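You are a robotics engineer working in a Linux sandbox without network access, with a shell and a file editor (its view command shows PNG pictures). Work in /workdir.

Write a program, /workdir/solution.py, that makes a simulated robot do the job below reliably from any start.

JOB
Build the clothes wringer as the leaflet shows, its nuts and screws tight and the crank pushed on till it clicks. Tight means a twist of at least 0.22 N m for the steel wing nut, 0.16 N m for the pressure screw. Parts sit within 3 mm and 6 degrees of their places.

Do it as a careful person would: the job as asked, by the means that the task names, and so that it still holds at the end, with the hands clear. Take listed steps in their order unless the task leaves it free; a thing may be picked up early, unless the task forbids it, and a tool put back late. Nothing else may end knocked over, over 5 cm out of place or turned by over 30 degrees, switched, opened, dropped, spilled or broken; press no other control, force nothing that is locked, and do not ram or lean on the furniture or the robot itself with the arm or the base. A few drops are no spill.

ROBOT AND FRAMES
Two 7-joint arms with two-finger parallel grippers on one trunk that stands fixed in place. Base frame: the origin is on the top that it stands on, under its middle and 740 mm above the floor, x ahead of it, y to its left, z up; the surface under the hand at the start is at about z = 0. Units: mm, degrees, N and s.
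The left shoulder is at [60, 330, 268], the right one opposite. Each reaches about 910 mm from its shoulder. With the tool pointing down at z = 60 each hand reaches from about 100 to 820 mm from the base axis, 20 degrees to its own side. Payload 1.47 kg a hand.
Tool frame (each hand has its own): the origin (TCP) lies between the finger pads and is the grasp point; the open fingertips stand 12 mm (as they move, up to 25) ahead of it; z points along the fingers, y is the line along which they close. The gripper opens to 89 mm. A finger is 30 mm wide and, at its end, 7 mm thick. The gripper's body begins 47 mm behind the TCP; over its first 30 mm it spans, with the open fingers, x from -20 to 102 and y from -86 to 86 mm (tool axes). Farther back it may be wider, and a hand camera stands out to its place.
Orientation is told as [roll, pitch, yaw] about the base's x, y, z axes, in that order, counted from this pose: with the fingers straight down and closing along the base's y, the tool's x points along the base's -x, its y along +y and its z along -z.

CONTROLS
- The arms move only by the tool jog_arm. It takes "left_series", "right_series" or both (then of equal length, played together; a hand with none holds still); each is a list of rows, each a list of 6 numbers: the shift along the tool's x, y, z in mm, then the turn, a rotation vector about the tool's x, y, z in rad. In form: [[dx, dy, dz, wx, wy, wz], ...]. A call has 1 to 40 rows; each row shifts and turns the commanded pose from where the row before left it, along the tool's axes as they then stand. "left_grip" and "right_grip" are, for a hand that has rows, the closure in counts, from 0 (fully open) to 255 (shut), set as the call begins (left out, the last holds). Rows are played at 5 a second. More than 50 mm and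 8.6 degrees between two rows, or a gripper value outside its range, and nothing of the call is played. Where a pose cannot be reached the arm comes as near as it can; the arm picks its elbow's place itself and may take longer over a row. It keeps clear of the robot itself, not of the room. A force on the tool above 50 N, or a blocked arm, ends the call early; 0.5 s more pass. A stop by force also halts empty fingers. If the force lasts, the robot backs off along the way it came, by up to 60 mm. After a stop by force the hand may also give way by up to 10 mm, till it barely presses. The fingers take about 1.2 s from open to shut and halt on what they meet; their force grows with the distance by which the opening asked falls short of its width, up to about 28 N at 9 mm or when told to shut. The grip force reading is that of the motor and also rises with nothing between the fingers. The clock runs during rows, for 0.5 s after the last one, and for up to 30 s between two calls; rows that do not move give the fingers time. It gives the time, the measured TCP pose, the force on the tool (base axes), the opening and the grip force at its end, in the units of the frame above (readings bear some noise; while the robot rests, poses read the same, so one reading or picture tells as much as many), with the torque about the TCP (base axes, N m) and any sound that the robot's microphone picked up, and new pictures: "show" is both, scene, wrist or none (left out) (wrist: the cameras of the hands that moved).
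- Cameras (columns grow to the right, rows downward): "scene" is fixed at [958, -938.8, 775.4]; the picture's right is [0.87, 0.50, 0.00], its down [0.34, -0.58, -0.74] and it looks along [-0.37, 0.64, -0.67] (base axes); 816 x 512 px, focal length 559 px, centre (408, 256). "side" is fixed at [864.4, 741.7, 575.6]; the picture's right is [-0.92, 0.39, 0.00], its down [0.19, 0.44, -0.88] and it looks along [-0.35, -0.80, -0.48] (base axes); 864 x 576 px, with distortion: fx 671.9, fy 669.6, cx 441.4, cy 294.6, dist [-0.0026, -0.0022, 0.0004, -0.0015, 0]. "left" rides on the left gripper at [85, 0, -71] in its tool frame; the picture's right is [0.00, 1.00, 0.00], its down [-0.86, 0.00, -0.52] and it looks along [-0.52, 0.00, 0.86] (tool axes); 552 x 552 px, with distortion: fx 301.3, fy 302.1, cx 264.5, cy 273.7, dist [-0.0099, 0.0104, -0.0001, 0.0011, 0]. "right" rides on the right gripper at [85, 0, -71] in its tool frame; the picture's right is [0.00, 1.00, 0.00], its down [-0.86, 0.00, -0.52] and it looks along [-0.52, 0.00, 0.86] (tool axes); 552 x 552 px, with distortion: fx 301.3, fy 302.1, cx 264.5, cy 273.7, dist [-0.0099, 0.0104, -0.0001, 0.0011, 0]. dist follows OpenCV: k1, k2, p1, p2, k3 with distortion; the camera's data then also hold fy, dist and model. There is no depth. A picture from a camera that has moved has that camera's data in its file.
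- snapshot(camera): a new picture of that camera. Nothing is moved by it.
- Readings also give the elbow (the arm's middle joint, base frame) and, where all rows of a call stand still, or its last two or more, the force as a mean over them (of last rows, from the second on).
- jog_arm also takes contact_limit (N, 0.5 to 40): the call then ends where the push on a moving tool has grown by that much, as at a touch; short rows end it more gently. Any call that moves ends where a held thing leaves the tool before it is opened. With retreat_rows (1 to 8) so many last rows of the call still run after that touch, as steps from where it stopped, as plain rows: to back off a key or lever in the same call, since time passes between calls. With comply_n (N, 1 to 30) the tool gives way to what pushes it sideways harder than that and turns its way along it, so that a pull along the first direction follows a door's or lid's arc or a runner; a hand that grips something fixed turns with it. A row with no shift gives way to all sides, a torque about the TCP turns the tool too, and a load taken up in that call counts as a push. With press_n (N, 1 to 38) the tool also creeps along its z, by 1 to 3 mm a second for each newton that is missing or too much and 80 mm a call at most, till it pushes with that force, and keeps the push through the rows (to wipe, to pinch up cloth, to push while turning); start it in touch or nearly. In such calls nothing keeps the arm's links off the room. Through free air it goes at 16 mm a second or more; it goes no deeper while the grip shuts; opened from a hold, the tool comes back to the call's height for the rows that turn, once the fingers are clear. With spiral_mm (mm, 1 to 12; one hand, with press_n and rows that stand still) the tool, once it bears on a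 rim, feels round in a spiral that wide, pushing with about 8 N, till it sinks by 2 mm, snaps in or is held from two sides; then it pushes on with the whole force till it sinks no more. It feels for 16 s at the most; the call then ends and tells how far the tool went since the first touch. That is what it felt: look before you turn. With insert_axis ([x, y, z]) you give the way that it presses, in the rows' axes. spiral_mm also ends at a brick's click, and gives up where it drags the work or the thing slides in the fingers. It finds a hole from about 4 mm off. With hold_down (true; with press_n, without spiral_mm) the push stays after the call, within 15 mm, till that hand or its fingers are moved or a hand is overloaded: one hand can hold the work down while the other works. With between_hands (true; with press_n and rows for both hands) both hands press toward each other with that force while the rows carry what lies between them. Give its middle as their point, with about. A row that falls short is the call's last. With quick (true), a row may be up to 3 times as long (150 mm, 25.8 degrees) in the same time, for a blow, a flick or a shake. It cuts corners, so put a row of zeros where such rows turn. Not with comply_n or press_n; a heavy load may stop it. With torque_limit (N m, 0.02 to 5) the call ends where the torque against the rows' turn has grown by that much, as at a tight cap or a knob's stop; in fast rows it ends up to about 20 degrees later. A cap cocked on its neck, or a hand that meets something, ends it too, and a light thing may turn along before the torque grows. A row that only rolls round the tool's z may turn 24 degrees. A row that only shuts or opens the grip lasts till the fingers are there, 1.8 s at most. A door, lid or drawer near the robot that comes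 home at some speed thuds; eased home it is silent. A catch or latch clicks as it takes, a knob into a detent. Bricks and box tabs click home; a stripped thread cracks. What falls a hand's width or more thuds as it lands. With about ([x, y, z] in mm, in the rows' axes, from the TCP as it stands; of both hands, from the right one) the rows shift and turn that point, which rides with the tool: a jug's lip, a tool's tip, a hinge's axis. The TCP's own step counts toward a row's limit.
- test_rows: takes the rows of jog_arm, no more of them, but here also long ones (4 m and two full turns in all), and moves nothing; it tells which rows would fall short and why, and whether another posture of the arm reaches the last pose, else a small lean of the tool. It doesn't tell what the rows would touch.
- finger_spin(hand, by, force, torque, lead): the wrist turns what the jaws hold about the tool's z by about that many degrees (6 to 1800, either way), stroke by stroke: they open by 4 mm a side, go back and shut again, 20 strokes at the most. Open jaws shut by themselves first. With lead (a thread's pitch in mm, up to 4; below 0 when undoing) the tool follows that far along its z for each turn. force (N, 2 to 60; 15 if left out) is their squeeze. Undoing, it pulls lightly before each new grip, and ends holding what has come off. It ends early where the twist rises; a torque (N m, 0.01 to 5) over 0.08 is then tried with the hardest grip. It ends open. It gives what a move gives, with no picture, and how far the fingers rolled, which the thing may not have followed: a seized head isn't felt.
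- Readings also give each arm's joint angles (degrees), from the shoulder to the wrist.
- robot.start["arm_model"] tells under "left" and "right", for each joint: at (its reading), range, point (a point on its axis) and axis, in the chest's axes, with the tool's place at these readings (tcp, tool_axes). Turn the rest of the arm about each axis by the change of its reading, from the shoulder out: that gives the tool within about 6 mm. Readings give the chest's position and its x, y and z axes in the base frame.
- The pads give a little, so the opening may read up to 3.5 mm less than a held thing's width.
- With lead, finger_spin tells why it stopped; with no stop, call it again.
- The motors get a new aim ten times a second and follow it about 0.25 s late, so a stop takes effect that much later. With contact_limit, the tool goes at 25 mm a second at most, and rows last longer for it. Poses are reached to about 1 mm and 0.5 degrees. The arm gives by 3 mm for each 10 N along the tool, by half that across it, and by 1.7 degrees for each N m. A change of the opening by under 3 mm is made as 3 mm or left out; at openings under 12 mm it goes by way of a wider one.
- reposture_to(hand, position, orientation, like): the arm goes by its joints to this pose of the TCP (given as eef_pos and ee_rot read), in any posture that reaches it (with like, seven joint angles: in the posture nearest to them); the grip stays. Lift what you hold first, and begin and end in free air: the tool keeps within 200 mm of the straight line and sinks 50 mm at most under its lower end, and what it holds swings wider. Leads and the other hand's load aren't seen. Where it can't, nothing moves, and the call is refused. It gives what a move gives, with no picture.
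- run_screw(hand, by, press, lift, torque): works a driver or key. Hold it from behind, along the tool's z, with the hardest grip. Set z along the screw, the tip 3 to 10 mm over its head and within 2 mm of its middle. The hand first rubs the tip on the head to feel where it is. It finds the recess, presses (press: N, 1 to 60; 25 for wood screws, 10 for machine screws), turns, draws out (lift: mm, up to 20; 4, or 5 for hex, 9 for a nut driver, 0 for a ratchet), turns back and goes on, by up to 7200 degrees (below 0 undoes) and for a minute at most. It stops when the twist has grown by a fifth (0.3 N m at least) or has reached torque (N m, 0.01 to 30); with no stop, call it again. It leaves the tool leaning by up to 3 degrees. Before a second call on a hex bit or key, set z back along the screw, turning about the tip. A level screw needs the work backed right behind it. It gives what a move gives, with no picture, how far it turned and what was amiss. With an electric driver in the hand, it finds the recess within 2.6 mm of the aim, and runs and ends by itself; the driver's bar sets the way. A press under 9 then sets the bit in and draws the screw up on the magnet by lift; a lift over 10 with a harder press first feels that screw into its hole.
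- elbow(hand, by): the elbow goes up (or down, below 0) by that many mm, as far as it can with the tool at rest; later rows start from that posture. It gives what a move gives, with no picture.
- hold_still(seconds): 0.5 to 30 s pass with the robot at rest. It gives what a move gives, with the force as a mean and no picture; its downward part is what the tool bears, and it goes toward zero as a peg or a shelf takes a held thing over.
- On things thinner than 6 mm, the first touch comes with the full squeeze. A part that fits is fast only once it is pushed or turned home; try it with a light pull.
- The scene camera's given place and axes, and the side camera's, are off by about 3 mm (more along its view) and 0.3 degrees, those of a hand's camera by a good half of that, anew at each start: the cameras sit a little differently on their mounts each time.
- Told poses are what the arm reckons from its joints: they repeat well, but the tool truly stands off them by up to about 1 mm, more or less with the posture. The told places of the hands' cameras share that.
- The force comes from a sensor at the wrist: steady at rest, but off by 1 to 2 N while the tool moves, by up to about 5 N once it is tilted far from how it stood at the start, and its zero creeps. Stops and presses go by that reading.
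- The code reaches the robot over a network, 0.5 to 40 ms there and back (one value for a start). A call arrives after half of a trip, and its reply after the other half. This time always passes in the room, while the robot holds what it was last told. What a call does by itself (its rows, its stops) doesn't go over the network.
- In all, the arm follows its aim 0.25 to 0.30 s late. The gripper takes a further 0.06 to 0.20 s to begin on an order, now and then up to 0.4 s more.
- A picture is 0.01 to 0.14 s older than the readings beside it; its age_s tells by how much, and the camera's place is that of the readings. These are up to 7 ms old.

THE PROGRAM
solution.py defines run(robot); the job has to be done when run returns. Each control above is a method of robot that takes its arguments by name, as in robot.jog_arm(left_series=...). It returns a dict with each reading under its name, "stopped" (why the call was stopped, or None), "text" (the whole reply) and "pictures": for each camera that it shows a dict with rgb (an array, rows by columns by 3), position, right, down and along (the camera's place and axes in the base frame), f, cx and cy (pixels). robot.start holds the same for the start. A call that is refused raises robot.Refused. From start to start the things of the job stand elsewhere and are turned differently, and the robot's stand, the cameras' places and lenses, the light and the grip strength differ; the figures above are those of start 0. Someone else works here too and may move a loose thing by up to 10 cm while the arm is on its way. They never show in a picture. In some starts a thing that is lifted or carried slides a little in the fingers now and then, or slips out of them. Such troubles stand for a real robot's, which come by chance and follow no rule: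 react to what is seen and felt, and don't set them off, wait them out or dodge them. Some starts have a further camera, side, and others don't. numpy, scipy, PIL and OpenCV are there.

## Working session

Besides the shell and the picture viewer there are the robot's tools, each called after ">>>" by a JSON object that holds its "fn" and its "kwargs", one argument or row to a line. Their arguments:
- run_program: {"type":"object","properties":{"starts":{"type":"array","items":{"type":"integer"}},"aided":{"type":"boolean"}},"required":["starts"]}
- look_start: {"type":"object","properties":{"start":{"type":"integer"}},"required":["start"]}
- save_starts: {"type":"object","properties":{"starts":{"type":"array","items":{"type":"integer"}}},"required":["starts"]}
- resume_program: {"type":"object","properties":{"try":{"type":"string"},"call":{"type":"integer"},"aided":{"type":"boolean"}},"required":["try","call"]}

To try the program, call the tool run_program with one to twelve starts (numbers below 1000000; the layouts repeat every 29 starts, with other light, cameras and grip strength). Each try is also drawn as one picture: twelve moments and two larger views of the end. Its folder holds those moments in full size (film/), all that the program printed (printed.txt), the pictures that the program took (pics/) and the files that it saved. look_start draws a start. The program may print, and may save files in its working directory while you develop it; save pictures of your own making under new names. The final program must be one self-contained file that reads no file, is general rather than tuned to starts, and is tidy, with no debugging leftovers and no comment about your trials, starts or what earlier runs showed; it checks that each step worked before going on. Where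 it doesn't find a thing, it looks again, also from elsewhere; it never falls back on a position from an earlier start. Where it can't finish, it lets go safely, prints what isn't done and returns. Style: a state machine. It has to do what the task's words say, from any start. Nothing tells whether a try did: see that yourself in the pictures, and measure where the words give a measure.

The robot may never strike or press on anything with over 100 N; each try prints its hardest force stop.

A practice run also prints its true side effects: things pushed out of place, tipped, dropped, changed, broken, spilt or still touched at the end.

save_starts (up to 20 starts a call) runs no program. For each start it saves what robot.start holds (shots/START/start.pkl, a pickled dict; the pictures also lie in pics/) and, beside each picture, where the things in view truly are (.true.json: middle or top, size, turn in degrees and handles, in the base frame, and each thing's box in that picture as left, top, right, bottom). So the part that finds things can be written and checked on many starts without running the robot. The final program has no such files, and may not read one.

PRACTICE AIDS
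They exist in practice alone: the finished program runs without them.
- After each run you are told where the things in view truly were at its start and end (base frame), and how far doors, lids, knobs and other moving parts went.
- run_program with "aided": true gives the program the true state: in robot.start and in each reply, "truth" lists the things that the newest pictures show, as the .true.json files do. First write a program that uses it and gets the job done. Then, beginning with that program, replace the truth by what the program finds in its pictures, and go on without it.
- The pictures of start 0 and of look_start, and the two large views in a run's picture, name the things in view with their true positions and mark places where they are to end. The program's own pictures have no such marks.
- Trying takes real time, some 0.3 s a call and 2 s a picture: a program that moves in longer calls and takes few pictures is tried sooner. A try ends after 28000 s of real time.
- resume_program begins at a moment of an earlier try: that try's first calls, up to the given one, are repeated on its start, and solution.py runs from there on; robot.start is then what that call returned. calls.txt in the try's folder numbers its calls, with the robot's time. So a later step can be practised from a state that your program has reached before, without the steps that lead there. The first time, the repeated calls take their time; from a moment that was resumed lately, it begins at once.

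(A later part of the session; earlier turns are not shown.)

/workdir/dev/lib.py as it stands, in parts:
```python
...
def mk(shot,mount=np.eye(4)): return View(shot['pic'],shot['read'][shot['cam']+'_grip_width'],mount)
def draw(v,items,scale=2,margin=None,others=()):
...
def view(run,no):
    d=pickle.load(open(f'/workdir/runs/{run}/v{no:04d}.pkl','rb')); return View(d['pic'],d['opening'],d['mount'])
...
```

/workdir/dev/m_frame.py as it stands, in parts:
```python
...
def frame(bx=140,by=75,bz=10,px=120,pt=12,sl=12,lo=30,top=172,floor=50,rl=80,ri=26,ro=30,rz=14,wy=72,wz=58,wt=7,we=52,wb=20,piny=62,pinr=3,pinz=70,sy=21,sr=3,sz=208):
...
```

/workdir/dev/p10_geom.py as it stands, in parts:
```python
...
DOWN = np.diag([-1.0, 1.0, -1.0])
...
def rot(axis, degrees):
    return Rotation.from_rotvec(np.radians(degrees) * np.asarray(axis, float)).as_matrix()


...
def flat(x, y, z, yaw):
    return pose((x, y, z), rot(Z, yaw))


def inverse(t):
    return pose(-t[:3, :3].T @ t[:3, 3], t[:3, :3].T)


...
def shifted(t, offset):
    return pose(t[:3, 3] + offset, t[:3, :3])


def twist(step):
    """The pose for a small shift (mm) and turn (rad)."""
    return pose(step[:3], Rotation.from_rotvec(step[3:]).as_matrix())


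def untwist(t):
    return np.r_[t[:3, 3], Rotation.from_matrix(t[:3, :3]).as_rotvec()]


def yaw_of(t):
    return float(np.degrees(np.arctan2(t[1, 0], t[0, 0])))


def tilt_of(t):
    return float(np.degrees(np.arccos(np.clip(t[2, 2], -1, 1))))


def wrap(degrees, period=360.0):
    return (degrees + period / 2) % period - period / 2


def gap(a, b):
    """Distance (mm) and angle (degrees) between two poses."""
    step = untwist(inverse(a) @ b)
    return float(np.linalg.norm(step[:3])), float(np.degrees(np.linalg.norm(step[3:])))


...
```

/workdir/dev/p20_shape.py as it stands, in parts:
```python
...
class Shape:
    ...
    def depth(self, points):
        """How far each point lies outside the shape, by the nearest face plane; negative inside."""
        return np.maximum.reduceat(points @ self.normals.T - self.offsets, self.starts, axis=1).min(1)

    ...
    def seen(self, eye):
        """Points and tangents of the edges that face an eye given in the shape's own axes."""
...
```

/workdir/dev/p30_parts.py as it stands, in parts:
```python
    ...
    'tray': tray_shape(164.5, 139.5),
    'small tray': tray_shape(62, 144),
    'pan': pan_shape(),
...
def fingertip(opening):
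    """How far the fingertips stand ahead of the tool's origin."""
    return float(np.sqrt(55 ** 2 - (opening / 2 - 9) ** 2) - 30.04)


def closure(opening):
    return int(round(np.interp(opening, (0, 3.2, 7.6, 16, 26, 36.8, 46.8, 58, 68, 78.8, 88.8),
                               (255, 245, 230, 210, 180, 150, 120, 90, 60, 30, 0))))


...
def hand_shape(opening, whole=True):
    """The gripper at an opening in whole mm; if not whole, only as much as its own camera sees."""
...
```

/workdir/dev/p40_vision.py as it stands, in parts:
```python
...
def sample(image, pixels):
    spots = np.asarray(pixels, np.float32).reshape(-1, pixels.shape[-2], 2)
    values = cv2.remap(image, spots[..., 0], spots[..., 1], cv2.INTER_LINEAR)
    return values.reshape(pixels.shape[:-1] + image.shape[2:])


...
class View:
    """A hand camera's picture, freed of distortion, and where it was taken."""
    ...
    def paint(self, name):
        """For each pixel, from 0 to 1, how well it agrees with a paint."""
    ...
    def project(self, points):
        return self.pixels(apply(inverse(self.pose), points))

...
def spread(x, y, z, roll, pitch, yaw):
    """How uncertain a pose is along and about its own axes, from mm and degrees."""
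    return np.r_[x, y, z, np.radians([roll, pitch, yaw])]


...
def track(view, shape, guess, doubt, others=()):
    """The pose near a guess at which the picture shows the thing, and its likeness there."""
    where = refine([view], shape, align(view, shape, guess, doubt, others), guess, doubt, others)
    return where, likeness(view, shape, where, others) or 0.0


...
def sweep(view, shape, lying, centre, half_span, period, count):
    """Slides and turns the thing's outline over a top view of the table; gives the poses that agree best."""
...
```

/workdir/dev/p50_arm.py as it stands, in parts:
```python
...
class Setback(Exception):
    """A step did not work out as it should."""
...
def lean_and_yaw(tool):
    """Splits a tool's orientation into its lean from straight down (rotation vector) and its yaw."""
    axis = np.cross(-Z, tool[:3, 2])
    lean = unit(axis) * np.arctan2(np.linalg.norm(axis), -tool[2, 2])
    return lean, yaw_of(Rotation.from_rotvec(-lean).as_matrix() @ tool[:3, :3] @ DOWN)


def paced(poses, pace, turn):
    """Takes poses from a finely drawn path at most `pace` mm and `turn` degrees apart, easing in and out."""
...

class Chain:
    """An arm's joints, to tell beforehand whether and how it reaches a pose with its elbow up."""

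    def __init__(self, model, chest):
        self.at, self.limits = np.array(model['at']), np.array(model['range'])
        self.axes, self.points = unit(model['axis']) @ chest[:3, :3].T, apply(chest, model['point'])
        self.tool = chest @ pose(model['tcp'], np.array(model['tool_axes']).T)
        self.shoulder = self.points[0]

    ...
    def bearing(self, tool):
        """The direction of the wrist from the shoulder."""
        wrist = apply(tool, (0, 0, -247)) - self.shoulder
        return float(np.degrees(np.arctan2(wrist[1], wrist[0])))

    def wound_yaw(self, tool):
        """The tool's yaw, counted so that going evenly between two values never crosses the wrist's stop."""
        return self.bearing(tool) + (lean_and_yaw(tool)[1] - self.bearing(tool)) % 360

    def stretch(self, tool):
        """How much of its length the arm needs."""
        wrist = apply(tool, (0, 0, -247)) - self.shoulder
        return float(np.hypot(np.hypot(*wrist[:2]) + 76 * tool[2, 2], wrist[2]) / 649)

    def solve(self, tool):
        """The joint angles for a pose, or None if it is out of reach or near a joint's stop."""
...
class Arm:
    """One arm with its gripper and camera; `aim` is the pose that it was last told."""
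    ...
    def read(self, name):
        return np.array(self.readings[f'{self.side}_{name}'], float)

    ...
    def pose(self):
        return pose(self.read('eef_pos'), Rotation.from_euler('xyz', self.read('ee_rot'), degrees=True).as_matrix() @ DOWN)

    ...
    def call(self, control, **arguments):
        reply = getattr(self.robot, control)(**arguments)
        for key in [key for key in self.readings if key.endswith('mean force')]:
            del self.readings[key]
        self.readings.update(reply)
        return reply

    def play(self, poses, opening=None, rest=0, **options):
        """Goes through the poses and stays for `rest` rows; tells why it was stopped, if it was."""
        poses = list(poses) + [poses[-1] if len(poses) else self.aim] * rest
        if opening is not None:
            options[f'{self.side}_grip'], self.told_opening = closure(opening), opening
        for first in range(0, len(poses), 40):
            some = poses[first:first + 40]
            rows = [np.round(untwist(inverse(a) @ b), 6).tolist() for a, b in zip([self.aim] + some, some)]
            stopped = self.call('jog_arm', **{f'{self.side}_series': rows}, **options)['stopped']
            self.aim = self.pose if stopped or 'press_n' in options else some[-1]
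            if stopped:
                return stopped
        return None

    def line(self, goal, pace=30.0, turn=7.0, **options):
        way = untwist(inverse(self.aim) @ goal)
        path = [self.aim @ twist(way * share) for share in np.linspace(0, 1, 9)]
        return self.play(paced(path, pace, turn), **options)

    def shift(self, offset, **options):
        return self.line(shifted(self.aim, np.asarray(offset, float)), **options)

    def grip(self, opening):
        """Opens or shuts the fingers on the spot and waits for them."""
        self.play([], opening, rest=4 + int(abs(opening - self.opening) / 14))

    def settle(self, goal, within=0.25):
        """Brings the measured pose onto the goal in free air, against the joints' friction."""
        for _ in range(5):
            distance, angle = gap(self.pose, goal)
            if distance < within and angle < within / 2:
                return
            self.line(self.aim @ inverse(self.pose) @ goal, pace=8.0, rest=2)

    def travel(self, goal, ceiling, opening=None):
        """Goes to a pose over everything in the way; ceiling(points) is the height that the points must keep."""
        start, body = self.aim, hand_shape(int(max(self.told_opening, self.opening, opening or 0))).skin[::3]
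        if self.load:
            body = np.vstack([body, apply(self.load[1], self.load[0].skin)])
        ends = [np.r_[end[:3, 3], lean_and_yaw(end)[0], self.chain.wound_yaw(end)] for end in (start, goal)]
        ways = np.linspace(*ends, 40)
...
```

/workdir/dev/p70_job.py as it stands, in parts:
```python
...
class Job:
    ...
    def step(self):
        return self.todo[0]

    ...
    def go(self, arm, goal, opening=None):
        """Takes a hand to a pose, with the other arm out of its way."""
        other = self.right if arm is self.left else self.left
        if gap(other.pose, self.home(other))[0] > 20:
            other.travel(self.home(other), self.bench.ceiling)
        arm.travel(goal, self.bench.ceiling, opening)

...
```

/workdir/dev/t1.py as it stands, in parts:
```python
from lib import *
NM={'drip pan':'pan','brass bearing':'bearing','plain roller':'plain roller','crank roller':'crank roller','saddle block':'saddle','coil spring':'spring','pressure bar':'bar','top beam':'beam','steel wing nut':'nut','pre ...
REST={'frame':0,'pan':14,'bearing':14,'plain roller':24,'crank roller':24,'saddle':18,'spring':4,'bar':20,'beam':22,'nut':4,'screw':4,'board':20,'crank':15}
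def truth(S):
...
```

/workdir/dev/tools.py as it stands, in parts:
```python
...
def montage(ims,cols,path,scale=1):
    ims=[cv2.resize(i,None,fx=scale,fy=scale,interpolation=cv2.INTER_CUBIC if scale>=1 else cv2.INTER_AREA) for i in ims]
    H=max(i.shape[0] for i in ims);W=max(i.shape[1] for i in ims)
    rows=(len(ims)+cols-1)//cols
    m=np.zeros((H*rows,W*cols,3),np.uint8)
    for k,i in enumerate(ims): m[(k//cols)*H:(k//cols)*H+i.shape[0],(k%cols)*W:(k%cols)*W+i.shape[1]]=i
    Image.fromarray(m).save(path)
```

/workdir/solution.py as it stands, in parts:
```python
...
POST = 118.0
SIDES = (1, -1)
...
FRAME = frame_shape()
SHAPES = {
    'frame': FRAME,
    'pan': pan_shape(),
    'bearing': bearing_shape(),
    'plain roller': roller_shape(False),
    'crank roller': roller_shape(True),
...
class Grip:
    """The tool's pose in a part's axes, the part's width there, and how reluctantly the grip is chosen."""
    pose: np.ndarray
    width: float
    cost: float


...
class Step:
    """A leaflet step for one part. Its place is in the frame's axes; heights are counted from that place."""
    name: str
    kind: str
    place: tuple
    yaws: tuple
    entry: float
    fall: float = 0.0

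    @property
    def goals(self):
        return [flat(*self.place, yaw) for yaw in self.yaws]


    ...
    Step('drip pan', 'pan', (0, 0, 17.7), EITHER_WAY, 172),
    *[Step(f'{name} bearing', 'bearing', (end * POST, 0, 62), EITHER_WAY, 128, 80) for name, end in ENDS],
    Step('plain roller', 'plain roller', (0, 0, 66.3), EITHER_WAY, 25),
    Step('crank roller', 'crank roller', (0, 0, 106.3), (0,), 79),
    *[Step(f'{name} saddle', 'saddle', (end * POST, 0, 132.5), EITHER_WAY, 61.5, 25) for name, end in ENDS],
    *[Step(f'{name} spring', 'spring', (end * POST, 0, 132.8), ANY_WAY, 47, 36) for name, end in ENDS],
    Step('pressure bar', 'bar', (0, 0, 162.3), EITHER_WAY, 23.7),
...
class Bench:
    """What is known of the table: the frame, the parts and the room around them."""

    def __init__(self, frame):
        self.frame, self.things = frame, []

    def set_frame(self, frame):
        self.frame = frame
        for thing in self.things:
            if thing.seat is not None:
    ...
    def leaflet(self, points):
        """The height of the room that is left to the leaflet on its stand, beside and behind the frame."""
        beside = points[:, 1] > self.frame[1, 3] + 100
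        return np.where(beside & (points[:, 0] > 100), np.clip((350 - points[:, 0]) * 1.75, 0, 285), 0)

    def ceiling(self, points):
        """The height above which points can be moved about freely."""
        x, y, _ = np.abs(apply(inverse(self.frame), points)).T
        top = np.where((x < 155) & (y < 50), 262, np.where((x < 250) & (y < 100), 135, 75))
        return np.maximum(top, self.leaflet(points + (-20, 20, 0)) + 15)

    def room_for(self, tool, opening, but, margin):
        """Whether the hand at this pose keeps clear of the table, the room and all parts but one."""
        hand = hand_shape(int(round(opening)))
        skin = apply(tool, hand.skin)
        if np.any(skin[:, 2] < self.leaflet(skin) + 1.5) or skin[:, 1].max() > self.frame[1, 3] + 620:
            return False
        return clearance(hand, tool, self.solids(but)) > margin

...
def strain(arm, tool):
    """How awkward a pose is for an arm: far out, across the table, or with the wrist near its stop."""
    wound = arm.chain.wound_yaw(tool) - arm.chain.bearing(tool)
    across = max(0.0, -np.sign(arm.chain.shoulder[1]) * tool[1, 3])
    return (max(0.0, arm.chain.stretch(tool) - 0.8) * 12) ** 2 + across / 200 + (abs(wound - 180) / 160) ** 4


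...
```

```bash
cd /workdir/dev; python - <<'E'
s=open('p50_arm.py').read()
a=s.index("    def play(self")
s=s[:a]+'''    def play(self, poses, opening=None, rest=0, **options):
        """Goes through the poses and stays for `rest` rows; tells why it was stopped, if it was."""
        poses = list(poses) + [poses[-1] if len(poses) else self.aim] * rest
        if opening is not None:
            options[f'{self.side}_grip'], self.told_opening = closure(opening), opening
        for first in range(0, len(poses), 40):
            path = [self.aim] + poses[first:first + 40]
            rows = [np.round(untwist(inverse(a) @ b), 6).tolist() for a, b in zip(path, path[1:])]
            stopped = self.call('jog_arm', **{f'{self.side}_series': rows}, **options)['stopped']
            if 'press_n' in options or (stopped and "on the row's line" not in stopped):
                self.aim = self.pose
            else:
                self.aim = nearest(path, self.pose) if stopped else path[-1]
            if stopped:
                return stopped
        return None

    def way_to(self, goal, pace=30.0, turn=7.0, start=None):
        start = self.aim if start is None else start
        way = untwist(inverse(start) @ goal)
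        return paced([start @ twist(way * share) for share in np.linspace(0, 1, 9)], pace, turn)

    def line(self, goal, pace=30.0, turn=7.0, **options):
        return self.play(self.way_to(goal, pace, turn), **options)

    def move(self, goal, pace=30.0, **options):
        """Goes straight through free air."""
        stopped = self.line(goal, pace, **options)
        if stopped:
            raise Setback(f'the {self.side} arm was stopped: {stopped}')

    def grip(self, opening):
        """Opens or shuts the fingers on the spot and waits for them."""
        self.play([], opening, rest=2)

    def travel(self, goal, ceiling, opening=None):
        """Goes to a pose over everything in the way; ceiling(points) is the height that the points must keep."""
        start, body = self.aim, hand_shape(int(min(89, max(self.told_opening, self.opening, opening or 0)))).skin[::3]
        if self.load:
            body = np.vstack([body, apply(self.load[1], self.load[0].skin)])
        ends = [np.r_[end[:3, 3], lean_and_yaw(end)[0], self.chain.wound_yaw(end)] for end in (start, goal)]
        ways = np.linspace(*ends, 40)
        path = [pose(way[:3], Rotation.from_rotvec(way[3:6]).as_matrix() @ rot(Z, way[6]) @ DOWN) for way in ways]
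        needs = np.array([way[2] + np.max(ceiling(spots) - spots[:, 2])
                          for way, spots in zip(ways, (apply(tool, body) for tool in path))])
        stride = max(np.linalg.norm(ways[1, :2] - ways[0, :2]), 2 * abs(ways[1, 6] - ways[0, 6]), 0.5)
        apart = np.maximum(np.abs(np.arange(40)[:, None] - np.arange(40)) - 1, 0) * stride
        heights = np.maximum(ways[:, 2], np.max(needs - 1.5 * apart, 1))
        path = [start] + [shifted(tool, Z * (height - tool[2, 3])) for tool, height in zip(path, heights)] + [goal]
        stopped = self.play(paced(path, 36.0 if self.load else 48.0, 8.2), opening, rest=1)
        if not stopped and np.any(np.greater(gap(self.pose, goal), (2.5, 0.7))):
            self.play([], rest=2)
            self.aim = self.pose
            stopped = self.line(goal, rest=2)
        if stopped or np.any(np.greater(gap(self.pose, goal), (5, 2))):
            self.aim = self.pose
            raise Setback(f'the {self.side} arm did not arrive: {stopped or "it fell short"}')

    def unwind(self, goal):
        """Goes by its joints to a pose in free air, with the elbow up and the wrist unwound."""
        orientation = Rotation.from_matrix(goal[:3, :3] @ DOWN).as_euler('xyz', degrees=True)
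        stopped = self.call('reposture_to', hand=self.side, position=goal[:3, 3].tolist(),
                            orientation=orientation.tolist(), like=self.chain.solve(goal).tolist())['stopped']
        self.aim = self.pose if stopped else goal

    def look(self):
        picture = self.robot.snapshot(camera=self.side)['pictures'][self.side]
        return View(picture, self.opening, self.mount)
'''
s=s.replace('''class Chain:''','''def nearest(path, tool):
    """The pose on a path that lies nearest to the given one."""
    fine = [a @ twist(untwist(inverse(a) @ b) * share)
            for a, b in zip(path, path[1:]) for share in np.linspace(0, 1, 17)]
    return min(fine, key=lambda near: np.hypot(*gap(near, tool)))


class Chain:''')
open('p50_arm.py','w').write(s)
E
cat > p60_plan.py <<'E'
# ---------------------------------------------------------------- how parts are taken and where they go

@dataclass
class Grip:
    """The tool's pose in a part's axes, the part's width there, and how reluctantly the grip is chosen."""
    pose: np.ndarray
    width: float
    cost: float


def grips(closing, width, places, pitches=(0,), rolls=(0,)):
    """Grips closing along the part's x or y, for each (offset, fingertip height, cost), pitch and roll."""
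    aside, found = np.cross(Z, closing), []
    for (offset, height, cost), pitch, roll, sign in itertools.product(places, pitches, rolls, SIDES):
        for side, way in itertools.product(SIDES if offset else (1,), SIDES if pitch else (1,)):
            fingers = rot(closing, way * pitch) @ -Z
            axes = np.array([np.cross(sign * closing, fingers), sign * closing, fingers]).T
            tip = aside * side * offset + Z * (height + 15.5 * np.sin(np.radians(pitch)))
            tool = pose(rotation=rot(aside, roll)) @ pose(tip - fingers * fingertip(width), axes)
            found.append(Grip(tool, width, cost + pitch / 12))
    return found


def crank_grips():
    """The crank is held by its arm, aslant, so that it can be turned from lying to hanging."""
    return [Grip(pose((0, along, 0)) @ grip.pose, grip.width, along / 30)
            for along in (22, 28, 34, 40) for grip in grips(X, 10, [(0, -8, 0)], (38, 45, 52))]


@dataclass
class Kind:
    """A sort of thing: how many there are, how it lies and looks, and how it can be held."""
    count: int
    rest: float
    period: float
    usual: float
    doubt: np.ndarray
    grips: list


ROLLER_GRIPS = grips(Y, 40, [(22, -9, 0), (30, -9, 0.5), (0, -9, 0)], (0, 14))
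KINDS = {
    'frame': Kind(1, 0, 180, 0.46, spread(12, 5, 0.7, 0.2, 0.2, 1.5), []),
    'tray': Kind(2, 0, 180, 0.3, spread(4, 4, 0.1, 0.01, 0.01, 1), []),
    'small tray': Kind(1, 0, 180, 0.3, spread(4, 4, 0.1, 0.01, 0.01, 1), []),
    'beam': Kind(1, 22, 180, 1.0, spread(5, 3, 2, 2, 0.7, 1), grips(Y, 54, [(0, -5, 0), (20, -5, 1)], (0, 10))),
    'board': Kind(2, 20, 180, 0.88, spread(6, 4, 3, 7, 2, 1.5),
                  grips(Y, 45.6, [(0, -4.5, 0), (20, -4.5, 0.5)], rolls=(17, -17))),
    'bar': Kind(1, 20, 180, 0.77, spread(5, 3, 2, 2, 0.7, 1), grips(Y, 32, [(0, -6, 0), (20, -6, 1)], (0, 10))),
    'crank roller': Kind(1, 24, 360, 0.63, spread(6, 3, 1.5, 0.01, 0.7, 1), ROLLER_GRIPS),
    'plain roller': Kind(1, 24, 180, 0.78, spread(6, 3, 1.5, 0.01, 0.7, 1), ROLLER_GRIPS),
    'pan': Kind(1, 14, 180, 0.55, spread(6, 3, 1.5, 1, 0.7, 1), grips(Y, 50, [(22, -1, 0), (32, -1, 0.5)], (0, 10))),
    'crank': Kind(1, 14.7, 360, 0.6, spread(3, 3, 1, 1, 1, 2), crank_grips()),
    'saddle': Kind(2, 18, 180, 0.41, spread(2.5, 2.5, 1, 1.5, 1.5, 5), grips(X, 33, [(15, -8, 0), (0, -8, 0.5)], (0, 12))),
    'bearing': Kind(2, 14, 180, 0.42, spread(2.5, 2.5, 1, 1.5, 1.5, 5), grips(X, 33, [(15, 1, 0), (0, 1, 1)], (0, 12))),
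    'screw': Kind(2, 4, 180, 0.42, spread(3, 3, 1, 1, 1, 6), grips(Y, 7.4, [(0, 36, 0)])),
    'spring': Kind(2, 4, 1, 0.63, spread(2, 2, 1, 1, 1, 0.01),
                   grips(X, 17.5, [(0, 17.5, 0)]) + grips(Y, 17.5, [(0, 17.5, 0)])),
    'nut': Kind(2, 4, 180, 0.43, spread(2, 2, 1, 1, 1, 7), grips(Y, 3.5, [(0, 12.5, 0)])),
}
TRAYS = ('tray', 'small tray')


@dataclass
class Step:
    """A leaflet step for one part.

    goals: the poses, in the frame's axes, at which the hand may leave the part.
    rims: how far out from there, along the way in, the part passes edges on which it can catch.
    play: by how much it may be off along x and y and still pass them.
    fall: from how high it may be let slide home where the hand can't follow it.
    """
    name: str
    kind: str
    goals: list
    rims: tuple
    play: tuple
    fall: float = 0.0
    twist: float = 0.0

    @property
    def long(self):
        return np.ptp(SHAPES[self.kind].corners) > 150

    @property
    def aslant(self):
        return self.kind in ('board', 'crank')

    @property
    def axes(self):
        """Turns the part's axes so that z points back along the way in."""
        return pose(rotation=rot(Y, 90 if self.kind == 'crank' else 0))

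    def off(self, goal, height, offset=(0, 0, 0)):
        """A goal drawn back along the way in, shifted across it, and swung by so many mm at the posts."""
        return goal @ self.axes @ flat(*offset[:2], height, np.degrees(offset[2] / POST)) @ inverse(self.axes)

    def standoff(self, tool):
        """From where the hand comes to a pose at the frame, and to where it leaves."""
        return tool @ pose((0, 0, -55)) if self.aslant else shifted(tool, Z * 25)


def turned(x, y, z, by):
    return [flat(x, y, z, yaw) for yaw in range(0, 360, by)]


def tipped_board(side):
    """A board goes onto its pins tipped outward, to make room for the hand beside the rollers."""
    return [pose((0, side * 53.5, 68.2 + 14.5 * np.tan(np.radians(tip))), rot(X, -side * tip)) @ goal
            for tip in (14, 18) for goal in turned(0, 0, 6, 180)]


ENDS = (('right', -1), ('left', 1))
STEPS = [
    Step('drip pan', 'pan', turned(0, 0, 22, 180), (168, 6), (2, 2)),
    *[Step(f'{name} bearing', 'bearing', turned(end * POST, 0, 62, 180), (128, 124.5), (1, 0.8), 80) for name, end in ENDS],
    Step('plain roller', 'plain roller', turned(0, 0, 66.3, 180), (134, 25, 10), (1.5, 1.2)),
    Step('crank roller', 'crank roller', turned(0, 0, 106.3, 360), (87, 80, 74), (1.5, 0.8)),
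    *[Step(f'{name} saddle', 'saddle', turned(end * POST, 0, 132.5, 180), (61.5, 57.5), (1, 0.6), 25) for name, end in ENDS],
    *[Step(f'{name} spring', 'spring', turned(end * POST, 0, 132.8, 30), (47,), (3, 3), 36) for name, end in ENDS],
    Step('pressure bar', 'bar', turned(0, 0, 162.3, 180), (23.7,), (1.2, 0.6)),
    Step('top beam', 'beam', turned(0, 0, 188, 180), (28,), (0.7, 0.7)),
    *[Step(f'{name} wing nut', 'nut', turned(end * POST, -end * 20, 196, 30), (12,), (1, 1), twist=0.22) for name, end in ENDS],
    *[Step(f'{name} pressure screw', 'screw', turned(end * 58, 0, 171.5, 30), (24.5,), (1, 1), twist=0.16) for name, end in ENDS],
    *[Step(f'{name} feed board', 'board', tipped_board(side), (7,), (1, 1)) for name, side in (('near', 1), ('far', -1))],
    Step('crank', 'crank', [pose((163, 0, 106.3), rot(X, -90))], (18.6,), (0.8, 0.8)),
]


@dataclass(eq=False)
class Thing:
    """Something that has been seen. Once it is built in, `seat` is its pose in the frame's axes."""
    kind: str
    pose: np.ndarray
    seat: np.ndarray = None

    @property
    def shape(self):
        return SHAPES[self.kind]


@dataclass
class Plan:
    """Which arm takes a part by which grip, opened how wide, to which goal, and how far above it lets go."""
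    arm: object
    grip: Grip
    opening: float
    goal: np.ndarray
    release: float


def clearance(shape, where, others):
    """The least gap between a shape and the others, negative where they overlap; at most 8 mm."""
    least = 8.0
    for other, there in others:
        for a, b, into in ((shape, other, inverse(there) @ where), (other, shape, inverse(where) @ there)):
            points = apply(into, a.skin)
            points = points[np.all((points > b.low - least) & (points < b.high + least), 1)]
            if len(points):
                least = min(least, float(b.depth(points).min()))
    return least


class Bench:
    """What is known of the table: the frame, the parts and the room around them."""

    def __init__(self, frame):
        self.frame, self.things = frame, []

    def set_frame(self, frame):
        self.frame = frame
        for thing in self.things:
            if thing.seat is not None:
                thing.pose = frame @ thing.seat

    def loose(self, kind=None):
        return [thing for thing in self.things if thing.seat is None and kind in (None, thing.kind)]

    def missing(self):
        kinds = [thing.kind for thing in self.things] + ['frame']
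        return [kind for kind, sort in KINDS.items() if kinds.count(kind) < sort.count]

    def built(self, but=None):
        return [(thing.shape, thing.pose) for thing in self.things if thing.seat is not None and thing is not but]

    def wringer(self, but=None):
        return [(FRAME, self.frame)] + self.built(but)

    def solids(self, but=None):
        return [(FRAME, self.frame)] + [(thing.shape, thing.pose) for thing in self.things if thing is not but]

    def leaflet(self, points):
        """The height of the room that is left to the leaflet on its stand, beside and behind the frame."""
        beside = points[:, 1] > self.frame[1, 3] + 100
        return np.where(beside & (points[:, 0] > 100), np.clip((350 - points[:, 0]) * 1.75, 0, 285), 0)

    def ceiling(self, points):
        """The height above which points can be moved about freely."""
        x, y, _ = np.abs(apply(inverse(self.frame), points)).T
        peak = max(where[2, 3] + shape.high[2] for shape, where in self.wringer()) + 20
        top = np.where((x < 160) & (y < 55), peak, np.where((x < 250) & (y < 100), 135, 75))
        return np.maximum(top, self.leaflet(points + (-20, 20, 0)) + 15)

    def room_for(self, tool, opening, but, margin):
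        """Whether the hand at this pose keeps clear of the table, the room and all parts but one."""
        hand = hand_shape(int(round(opening)))
        skin = apply(tool, hand.skin)
        if np.any(skin[:, 2] < self.leaflet(skin) + 1.5) or skin[:, 1].max() > self.frame[1, 3] + 620:
            return False
        return clearance(hand, tool, self.solids(but)) > margin

    def sightings(self, view, kinds, centre, half_span):
        """The likeliest poses of some kinds of thing in a picture, each with its likeness as a share of the usual."""
        found = []
        for kind in kinds:
            sort, shape = KINDS[kind], SHAPES[kind]
            count = 2 if kind in TRAYS else 6
            for score, guess in sweep(view, shape, pose((0, 0, sort.rest)), centre, half_span, sort.period, count):
                if score > 0.1:
                    where, likely = track(view, shape, guess, sort.doubt, self.wringer())
                    found.append((likely / sort.usual, Thing(kind, where)))
        return found

    def take_in(self, sightings, least):
        """Adds the best sightings, the plainest kinds first, that are still missing and overlap nothing known."""
        for likely, thing in sorted(sightings, key=lambda item: (list(KINDS).index(item[1].kind), -item[0])):
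            if thing.kind in self.missing() and likely > least and not self.occupied(thing):
                self.things.append(thing)

    def occupied(self, thing):
        def within(a, here, b, there):
            points = apply(inverse(there) @ here, a.skin)
            inside = np.all((points[:, :2] > b.low[:2]) & (points[:, :2] < b.high[:2]), 1)
            return np.mean(inside & (b.depth(points) < 5))
        others = [(FRAME, self.frame)] + [(other.shape, other.pose) for other in self.things
                                          if (other.kind in TRAYS) == (thing.kind in TRAYS)]
        return any(max(within(thing.shape, thing.pose, *other), within(*other, thing.shape, thing.pose)) > 0.15
                   for other in others)


def strain(arm, tool):
    """How awkward a pose is for an arm: far out, across the table, or with the wrist near its stop."""
    wound = arm.chain.wound_yaw(tool) - arm.chain.bearing(tool)
    across = max(0.0, -np.sign(arm.chain.shoulder[1]) * tool[1, 3])
    return (max(0.0, arm.chain.stretch(tool) - 0.8) * 12) ** 2 + across / 200 + (abs(wound - 180) / 160) ** 4


def parting_opening(grip):
    return max(grip.width + 6, 13.0)


def pick_opening(bench, arm, thing, grip):
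    """The widest useful opening with which the hand gets at a part by this grip, or None."""
    tool = thing.pose @ grip.pose
    way = [tool] + [shifted(tool @ pose((0, 0, -30)), Z * lift) for lift in (0, 40, 80)]
    if tool[2, 2] > -0.55 or any(arm.chain.solve(at) is None for at in (way[0], way[-1])):
        return None
    for spare in (14, 10, 6):
        opening = float(np.clip(grip.width + spare, 13, 88))
        if all(bench.room_for(at, opening, thing, 1.2) for at in way):
            return opening
    return None


def release_height(bench, arm, thing, grip, goal, step):
    """The least height above a goal at which the hand can let go of the part, or None."""
    def tool(height):
        return bench.frame @ step.off(goal, height) @ grip.pose

    def free(at):
        return bench.room_for(at, parting_opening(grip), thing, 1.2)

    outside = step.standoff(tool(step.rims[0] + 4))
    if outside[2, 2] > -0.55 or any(arm.chain.solve(at) is None for at in (outside, tool(0))):
        return None
    if step.twist and not 235 < arm.chain.wound_yaw(outside) - arm.chain.bearing(outside) < 305:
        return None
    for lift in np.arange(0, step.fall + 1, 1.0 if step.fall < 40 else 3.0):
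        if free(tool(lift)):
            higher = [tool(height) for height in np.arange(step.rims[0] + 4, lift, -15)]
            return float(lift) if all(map(free, higher + [outside, shifted(outside, Z * 40)])) else None
    return None


def make_plan(bench, arms, things, step):
    """The easiest way to take one of the parts straight to its place: the part and the plan, or None."""
    options = [(grip.cost + strain(arm, thing.pose @ grip.pose) + strain(arm, bench.frame @ goal @ grip.pose) + rank / 50,
                thing, arm, grip, goal)
               for thing in things for arm in arms for grip in KINDS[thing.kind].grips
               for rank, goal in enumerate(step.goals)]
    best, lowest, openings = None, np.inf, {}
    for cost, thing, arm, grip, goal in sorted(options, key=lambda option: option[0]):
        if cost >= lowest:
            break
        key = thing, arm, id(grip)
        if key not in openings:
            openings[key] = pick_opening(bench, arm, thing, grip)
        release = openings[key] and release_height(bench, arm, thing, grip, goal, step)
        if release is not None:
            cost += release / 25 + (grip.width + 14 - openings[key]) / 6
            if cost < lowest:
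                best, lowest = (thing, Plan(arm, grip, openings[key], goal, release)), cost
    return best


class Hunt:
    """Narrows down where an opening lies from the places at which a part has caught on its rim."""

    def __init__(self, step):
        self.play, self.ends = np.array(step.play), SIDES if step.long else (0,)
        self.guesses = np.random.default_rng(0).normal(size=(900, 3)) * (1.2, 1.0, 0.8 * step.long)
        self.weights = np.ones(len(self.guesses))

    def passes(self, offsets, end):
        x, y, swing = np.moveaxis(self.guesses[:, None] - offsets, -1, 0)
        return 1 / (1 + ((x / self.play[0]) ** 2 + ((y + end * swing) / self.play[1]) ** 2) ** 3)

    def caught(self, offset, lever):
        """Takes in a touch at this offset, felt `lever` mm along the part from its middle."""
        for end in self.ends:
            passing = self.passes(offset[None], end)[:, 0]
            self.weights *= 0.3 + passing if end * lever < -70 else 1.05 - passing

    def best(self):
        tries = self.guesses[:300]
        return tries[np.argmax(self.weights @ np.prod([self.passes(tries, end) for end in self.ends], 0))]
E
cat > t6.py <<'E'
from t1 import *
import sys
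for s in map(int,sys.argv[1].split(',')):
    S=pickle.load(open(f'../runs/009_start{s}/shots.pkl','rb')); tr=truth(S); F=[T for k,T,_ in tr if k=='frame'][0]
    if F[1,0]<0: F=F@flat(0,0,0,180)
    vs=[mk(x) for x in S]; b=Bench(F); t0=time.time(); sg=[]
    for i,c in ((2,(520,F[1,3]+330)),(3,(520,F[1,3]-330)),(4,(630,F[1,3]))):
        sg+=b.sightings(vs[i],list(KINDS)[1:],c,200)
    b.take_in(sg,.55); sc={id(t):q for q,t in sg}
    err=lambda t: min([np.linalg.norm((T-t.pose)[:2,3]) for k,T,_ in tr if k==t.kind and k not in('nut','screw')],default=0)
    print(s,round(time.time()-t0),'s',b.missing(),[(t.kind,round(sc[id(t)],2),round(err(t))) for t in b.things if sc[id(t)]<.8 or err(t)>5],[(round(sc[id(t)],1),*map(int,(t.pose-F)[:2,3]),round(yaw_of(t.pose))) for t in b.things if t.kind in TRAYS])
    d=pickle.load(open(f'../shots/{s}/start.pkl','rb')); arms=[Arm(None,h,d) for h in ('left','right')]
    if len(sys.argv)>2:
      for st in STEPS:
        t0=time.time()
        p=make_plan(b,arms,b.loose(st.kind),st)
        if not p: print(' ',st.name,'NONE',round(time.time()-t0,1)); th=(b.loose(st.kind)or[Thing(st.kind,F)])[0]; p=Plan(arms[0],KINDS[st.kind].grips[0],0,st.goals[0],0)
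        else:
            th,p=p
            if sys.argv[2]=='p' or st.aslant: print(' ',st.name,p.arm.side,p.grip.pose[:3,3],round(p.grip.cost,1),'open',p.opening,'yaw',round(p.arm.chain.wound_yaw(th.pose@p.grip.pose)),round(p.arm.chain.wound_yaw(F@p.goal@p.grip.pose)),'lean',round(180-tilt_of(p.goal@p.grip.pose)),'rel',p.release,round(time.time()-t0,1))
        th.seat=p.goal; b.set_frame(F)
E
(python t6.py 1 p; python t6.py 5,6,7,10,14 q) > /tmp/a.txt 2>&1 & python t6.py 8,15,16,22,23,26 q > /tmp/b.txt 2>&1; wait; cat /tmp/a.txt /tmp/b.txt
```

```text
1 8 s ['small tray'] [] [(0.8, 79, 265, 0), (0.8, 85, -298, 0)]
  drip pan right [-22.     0.    21.58] 0.0 open 64.0 yaw 180 267 lean 0 rel 0.0 0.1
  right bearing right [  0.   -15.    25.45] 0.0 open 47.0 yaw 179 177 lean 0 rel 51.0 1.8
  left bearing right [ 0.   15.   25.45] 0.0 open 47.0 yaw 180 177 lean 0 rel 51.0 1.0
  plain roller right [-22.     0.    14.85] 0.0 open 54.0 yaw 180 267 lean 0 rel 0.0 0.1
  crank roller right [22.    0.   14.85] 0.0 open 54.0 yaw 180 267 lean 0 rel 0.0 0.0
  right saddle right [  0.   -15.    16.45] 0.0 open 47.0 yaw 175 177 lean 0 rel 3.0 0.2
  left saddle right [ 0.   15.   16.45] 0.0 open 47.0 yaw 98 177 lean 0 rel 3.0 0.1
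  right spring right [ 0.    0.   42.46] 0.0 open 31.5 yaw 270 177 lean 0 rel 31.0 4.4
  left spring right [ 0.    0.   42.46] 0.0 open 31.5 yaw 270 177 lean 0 rel 31.0 2.3
  pressure bar right [ 0.    0.   18.51] 0.0 open 46.0 yaw 180 267 lean 0 rel 0.0 0.0
  top beam left [-3.81  0.   19.29] 0.8 open 68.0 yaw 180 87 lean 10 rel 0.0 0.0
  right wing nut right [ 0.    0.   36.98] 0.0 open 17.5 yaw 273 267 lean 0 rel 0.0 0.1
  left wing nut right [ 0.    0.   36.98] 0.0 open 17.5 yaw 273 297 lean 0 rel 0.0 0.0
  right pressure screw right [ 0.   0.  60.7] 0.0 open 21.4 yaw 273 267 lean 0 rel 0.0 0.0
  left pressure screw right [ 0.   0.  60.7] 0.0 open 21.4 yaw 272 267 lean 0 rel 0.0 0.0
  near feed board left [20.   -5.47 17.88] 0.5 open 59.6 yaw 180 87 lean 35 rel 0.0 0.2
  far feed board right [ 0.    5.47 17.88] 0.0 open 59.6 yaw 180 87 lean 35 rel 0.0 0.1
  crank NONE 0.4
5 8 s [] [] [(1.0, 65, 312, 2), (0.8, 84, -320, 177), (1.0, 177, -7, 1)]
  drip pan NONE 0.4
  near feed board left [ 0.   -5.47 17.88] 0.0 open 59.6 yaw 196 88 lean 35 rel 0.0 0.2
  far feed board right [ 0.    5.47 17.88] 0.0 open 59.6 yaw 171 268 lean 35 rel 0.0 0.1
  crank NONE 0.5
6 9 s [] [('tray', 0.73, 0)] [(1.0, 68, -312, 3), (0.7, 88, 324, 4), (0.9, 190, 6, 176)]
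  near feed board left [20.    5.47 17.88] 0.5 open 55.6 yaw 168 81 lean 35 rel 0.0 0.3
  far feed board right [ 0.    5.47 17.88] 0.0 open 59.6 yaw 183 81 lean 35 rel 0.0 0.0
  crank NONE 0.4
7 8 s [] [('tray', 0.6, 0)] [(0.8, 93, -315, -1), (0.6, 71, 326, 0), (0.9, 170, 3, 4)]
  left saddle NONE 0.1
  near feed board left [ 0.    5.47 17.88] 0.0 open 59.6 yaw 167 92 lean 35 rel 0.0 0.1
  far feed board NONE 0.1
  crank NONE 0.4
10 8 s [] [('tray', 0.77, 0), ('tray', 0.76, 0)] [(0.8, 67, 313, 1), (0.8, 84, -322, 177), (0.9, 184, -2, 1)]
  drip pan NONE 0.4
  near feed board left [ 0.   -5.47 17.88] 0.0 open 59.6 yaw 181 88 lean 35 rel 0.0 0.2
  far feed board right [ 0.    5.47 17.88] 0.0 open 59.6 yaw 176 268 lean 35 rel 0.0 0.1
  crank NONE 0.5
14 8 s [] [('tray', 0.73, 0)] [(0.8, 20, 437, 179), (0.7, 59, -325, 1), (0.9, 179, -4, 5)]
  near feed board left [ 0.    5.47 17.88] 0.0 open 59.6 yaw 173 92 lean 35 rel 0.0 0.2
  far feed board right [ 0.   -5.47 17.88] 0.0 open 59.6 yaw 164 92 lean 35 rel 0.0 0.1
  crank NONE 0.5
8 8 s ['tray'] [('crank', 0.78, 0), ('spring', 0.69, 1)] [(0.8, 75, 313, 1), (1.3, 193, -1, 0)]
  near feed board right [ 0.   -5.47 17.88] 0.0 open 59.6 yaw 166 267 lean 35 rel 0.0 0.1
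  far feed board NONE 0.1
  crank NONE 0.4
15 8 s ['nut'] [('board', 0.78, 2)] [(1.1, 66, 316, 0), (0.9, 43, -341, 8), (1.0, 208, -8, 0)]
  left wing nut NONE 0.0
  near feed board left [ 0.   -5.47 17.88] 0.0 open 59.6 yaw 180 98 lean 35 rel 0.0 0.1
  far feed board right [ 0.    5.47 17.88] 0.0 open 59.6 yaw 190 98 lean 35 rel 0.0 0.1
  crank NONE 0.3
16 7 s ['tray', 'board', 'saddle'] [('tray', 0.67, 0), ('bar', 0.74, 2), ('crank roller', 0.7, 3), ('plain roller', 0.67, 2), ('spring', 0.96, 16), ('spring', 0.88, 14), ('nut', 0.75, 0)] [(0.7, 64, 306, 2), (1.4, 164, -1, 5)]
  left saddle NONE 0.0
  left wing nut NONE 0.0
  near feed board left [ 0.   -5.47 17.88] 0.0 open 59.6 yaw 181 92 lean 35 rel 0.0 0.0
  far feed board NONE 0.0
  crank NONE 0.4
22 8 s [] [('screw', 0.78, 0)] [(0.8, 72, -309, 0), (0.8, 72, 315, 0), (1.0, 171, -1, 1)]
  near feed board left [ 0.    5.47 17.88] 0.0 open 59.6 yaw 175 83 lean 35 rel 0.0 0.1
  far feed board NONE 0.1
  crank NONE 0.4
23 7 s [] [('spring', 0.99, 293), ('nut', 0.79, 0)] [(1.0, 72, -318, 177), (0.8, 89, 295, 0), (0.9, 198, -6, 1)]
  near feed board left [ 0.   -5.47 17.88] 0.0 open 59.6 yaw 180 89 lean 35 rel 0.0 0.1
  far feed board NONE 0.1
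  crank NONE 0.4
26 9 s ['tray', 'board', 'saddle'] [('tray', 0.71, 0)] [(0.7, 60, 314, 4), (1.3, 159, -11, -1)]
  left saddle NONE 0.0
  near feed board NONE 0.1
  far feed board NONE 0.0
  crank NONE 0.5
```

```bash
cd /workdir/dev; cat t7.py; cat > t8.py <<'E'
from t1 import *
ims=[]
for s,i in ((1,2),(14,2),(7,3),(5,2),(22,3),(23,3)):
    S=pickle.load(open(f'../runs/009_start{s}/shots.pkl','rb')); tr=truth(S); F=[T for k,T,_ in tr if k=='frame'][0]
    v=mk(S[i]); b=Bench(F); sg=b.sightings(v,['tray'],(520,F[1,3]+(330 if i==2 else -330)),200)
    print(s,[(round(q,2),(t.pose-F)[:2,3]) for q,t in sg])
    ims.append(draw(v,[(t.shape,t.pose) for q,t in sg[:1]],1))
montage(ims,3,'/workdir/pics/m.png')
E
python t8.py
```

```text
from t1 import *
def ortho(v,c,hs,z,cell=1.):
    ax=np.arange(-hs[0],hs[0],cell); ay=np.arange(-hs[1],hs[1],cell)
    g=np.dstack([*np.meshgrid(c[0]+ax,c[1]+ay),np.full((len(ay),len(ax)),z)]); return v.project(g),g
ims=[]
for s in (1,5,6,7,10,14,15,22,23):
    S=pickle.load(open(f'../runs/009_start{s}/shots.pkl','rb')); tr=truth(S); F=[T for k,T,_ in tr if k=='frame'][0]; vs=[mk(x) for x in S]; o=[]
    for i,c in ((2,(520,F[1,3]+330)),(3,(520,F[1,3]-330)),(4,(630,F[1,3]))):
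        v=vs[i]; px,g=ortho(v,c,(230,230),14); m=(sample(v.paint('blue'),px)>.5).astype(np.uint8)
        m=cv2.morphologyEx(m,cv2.MORPH_CLOSE,np.ones((3,3))); m=cv2.morphologyEx(m,cv2.MORPH_OPEN,np.ones((2,2)))
        cs,_=cv2.findContours(m,cv2.RETR_EXTERNAL,cv2.CHAIN_APPROX_NONE); r=cv2.minAreaRect(max(cs,key=lambda c:cv2.contourArea(cv2.convexHull(c))))
        a=wrap(r[2],90); sz=r[1] if abs(wrap(r[2],180))<45 else r[1][::-1]
        o.append((round(r[0][0]-230+c[0]-F[0,3]),round(r[0][1]-230+c[1]-F[1,3]),round(sz[0]),round(sz[1]),round(a)))
        if s in(5,6): ims.append(sample(v.rgb,px).astype(np.uint8))
    print(s,o)
montage(ims,3,'../pics/m.png')
1 [(0.68, array([ 79.47, 325.13])), (0.81, array([ 79.75, 265.72]))]
14 [(0.81, array([ 20.24, 437.55])), (0.71, array([ 53.49, 437.25]))]
7 [(0.84, array([  93.25, -315.98]))]
5 [(0.97, array([ 65.82, 312.06])), (0.78, array([ 65.19, 332.33]))]
22 [(0.85, array([  72.47, -309.95])), (0.64, array([  72.21, -366.09]))]
23 [(0.97, array([  72.03, -318.16]))]
```

View /workdir/pics/m.png

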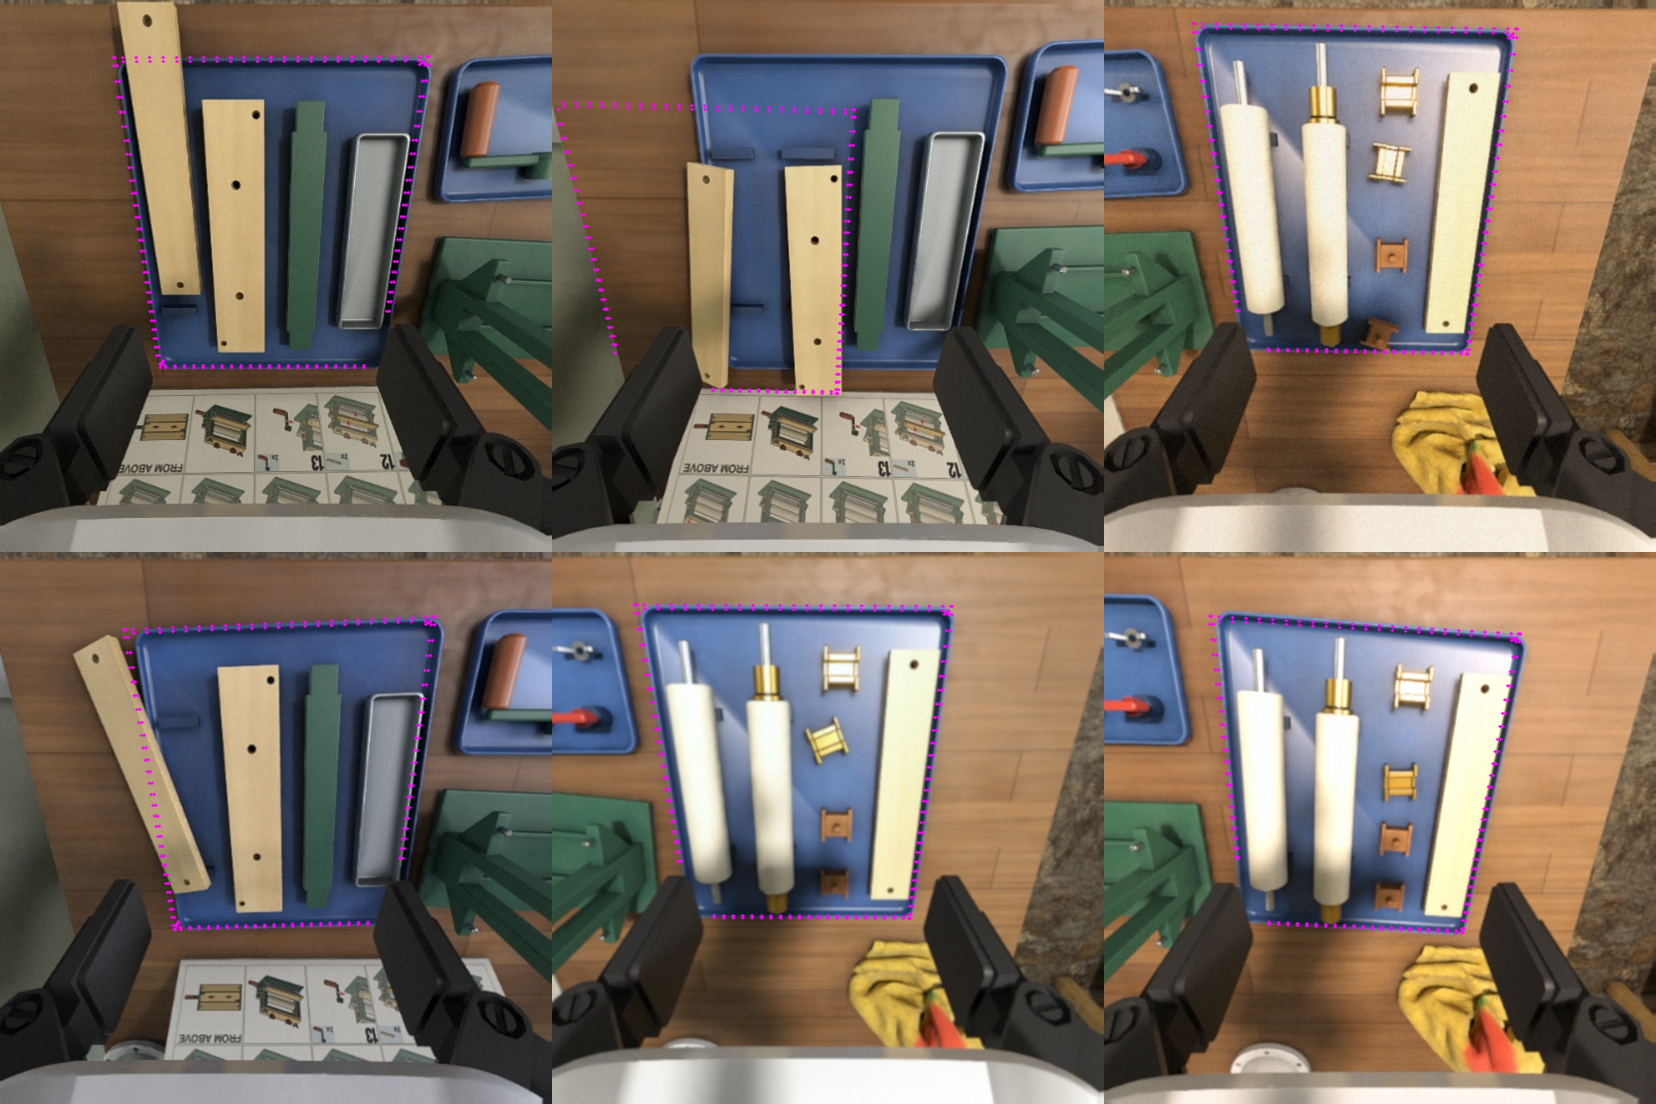

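```bash
cd /workdir/dev; cat > t8.py <<'E'
from t1 import *
def tray_of(view, centre):
    axis=np.arange(-230,231.); ground=np.dstack([*np.meshgrid(centre[0]+axis,centre[1]+axis),np.full((461,461),14.)])
    blue=(sample(view.paint('blue'),view.project(ground))>.5).astype(np.uint8)
    blue=cv2.morphologyEx(cv2.morphologyEx(blue,cv2.MORPH_CLOSE,np.ones((3,3))),cv2.MORPH_OPEN,np.ones((3,3)))
    hulls=[cv2.convexHull(c) for c in cv2.findContours(blue,cv2.RETR_EXTERNAL,cv2.CHAIN_APPROX_NONE)[0]]
    m,size,a=cv2.minAreaRect(max(hulls,key=cv2.contourArea))
    size=size if abs(wrap(a,180))<45 else size[::-1]
    return flat(centre[0]+m[0]-230,centre[1]+m[1]-230,0,wrap(a,90)),size
ims=[]
for s in (1,5,6,7,10,14,15,22,23):
  for i in (2,3,4):
    S=pickle.load(open(f'../runs/009_start{s}/shots.pkl','rb')); tr=truth(S); F=[T for k,T,_ in tr if k=='frame'][0]
    v=mk(S[i]); T,size=tray_of(v,{2:(520,F[1,3]+330),3:(520,F[1,3]-330),4:(630,F[1,3])}[i]); print(s,i,np.round(size),end=' | ')
    if s in (1,5,6,14) and i<4 or s in(1,5,6,14) and i==4:
        g=np.dstack([*np.meshgrid(np.arange(-175,175,.8),np.arange(-150,150,.8)),np.full((375,438),14.)])
        ims.append(sample(v.rgb,v.project(apply(T,g))).astype(np.uint8))
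  print()
montage(ims,3,'/workdir/pics/m.png')
E
python t8.py
```

```text
1 2 [329. 281.] | 1 3 [330. 279.] | 1 4 [125. 290.] | 
5 2 [331. 283.] | 5 3 [328. 278.] | 5 4 [123. 288.] | 
6 2 [335. 285.] | 6 3 [330. 279.] | 6 4 [125. 289.] | 
7 2 [332. 281.] | 7 3 [327. 275.] | 7 4 [123. 286.] | 
10 2 [328. 279.] | 10 3 [330. 280.] | 10 4 [124. 289.] | 
14 2 [336. 285.] | 14 3 [328. 277.] | 14 4 [124. 288.] | 
15 2 [329. 282.] | 15 3 [333. 280.] | 15 4 [125. 290.] | 
22 2 [330. 281.] | 22 3 [327. 277.] | 22 4 [124. 287.] | 
23 2 [334. 285.] | 23 3 [331. 280.] | 23 4 [124. 289.] | 
```

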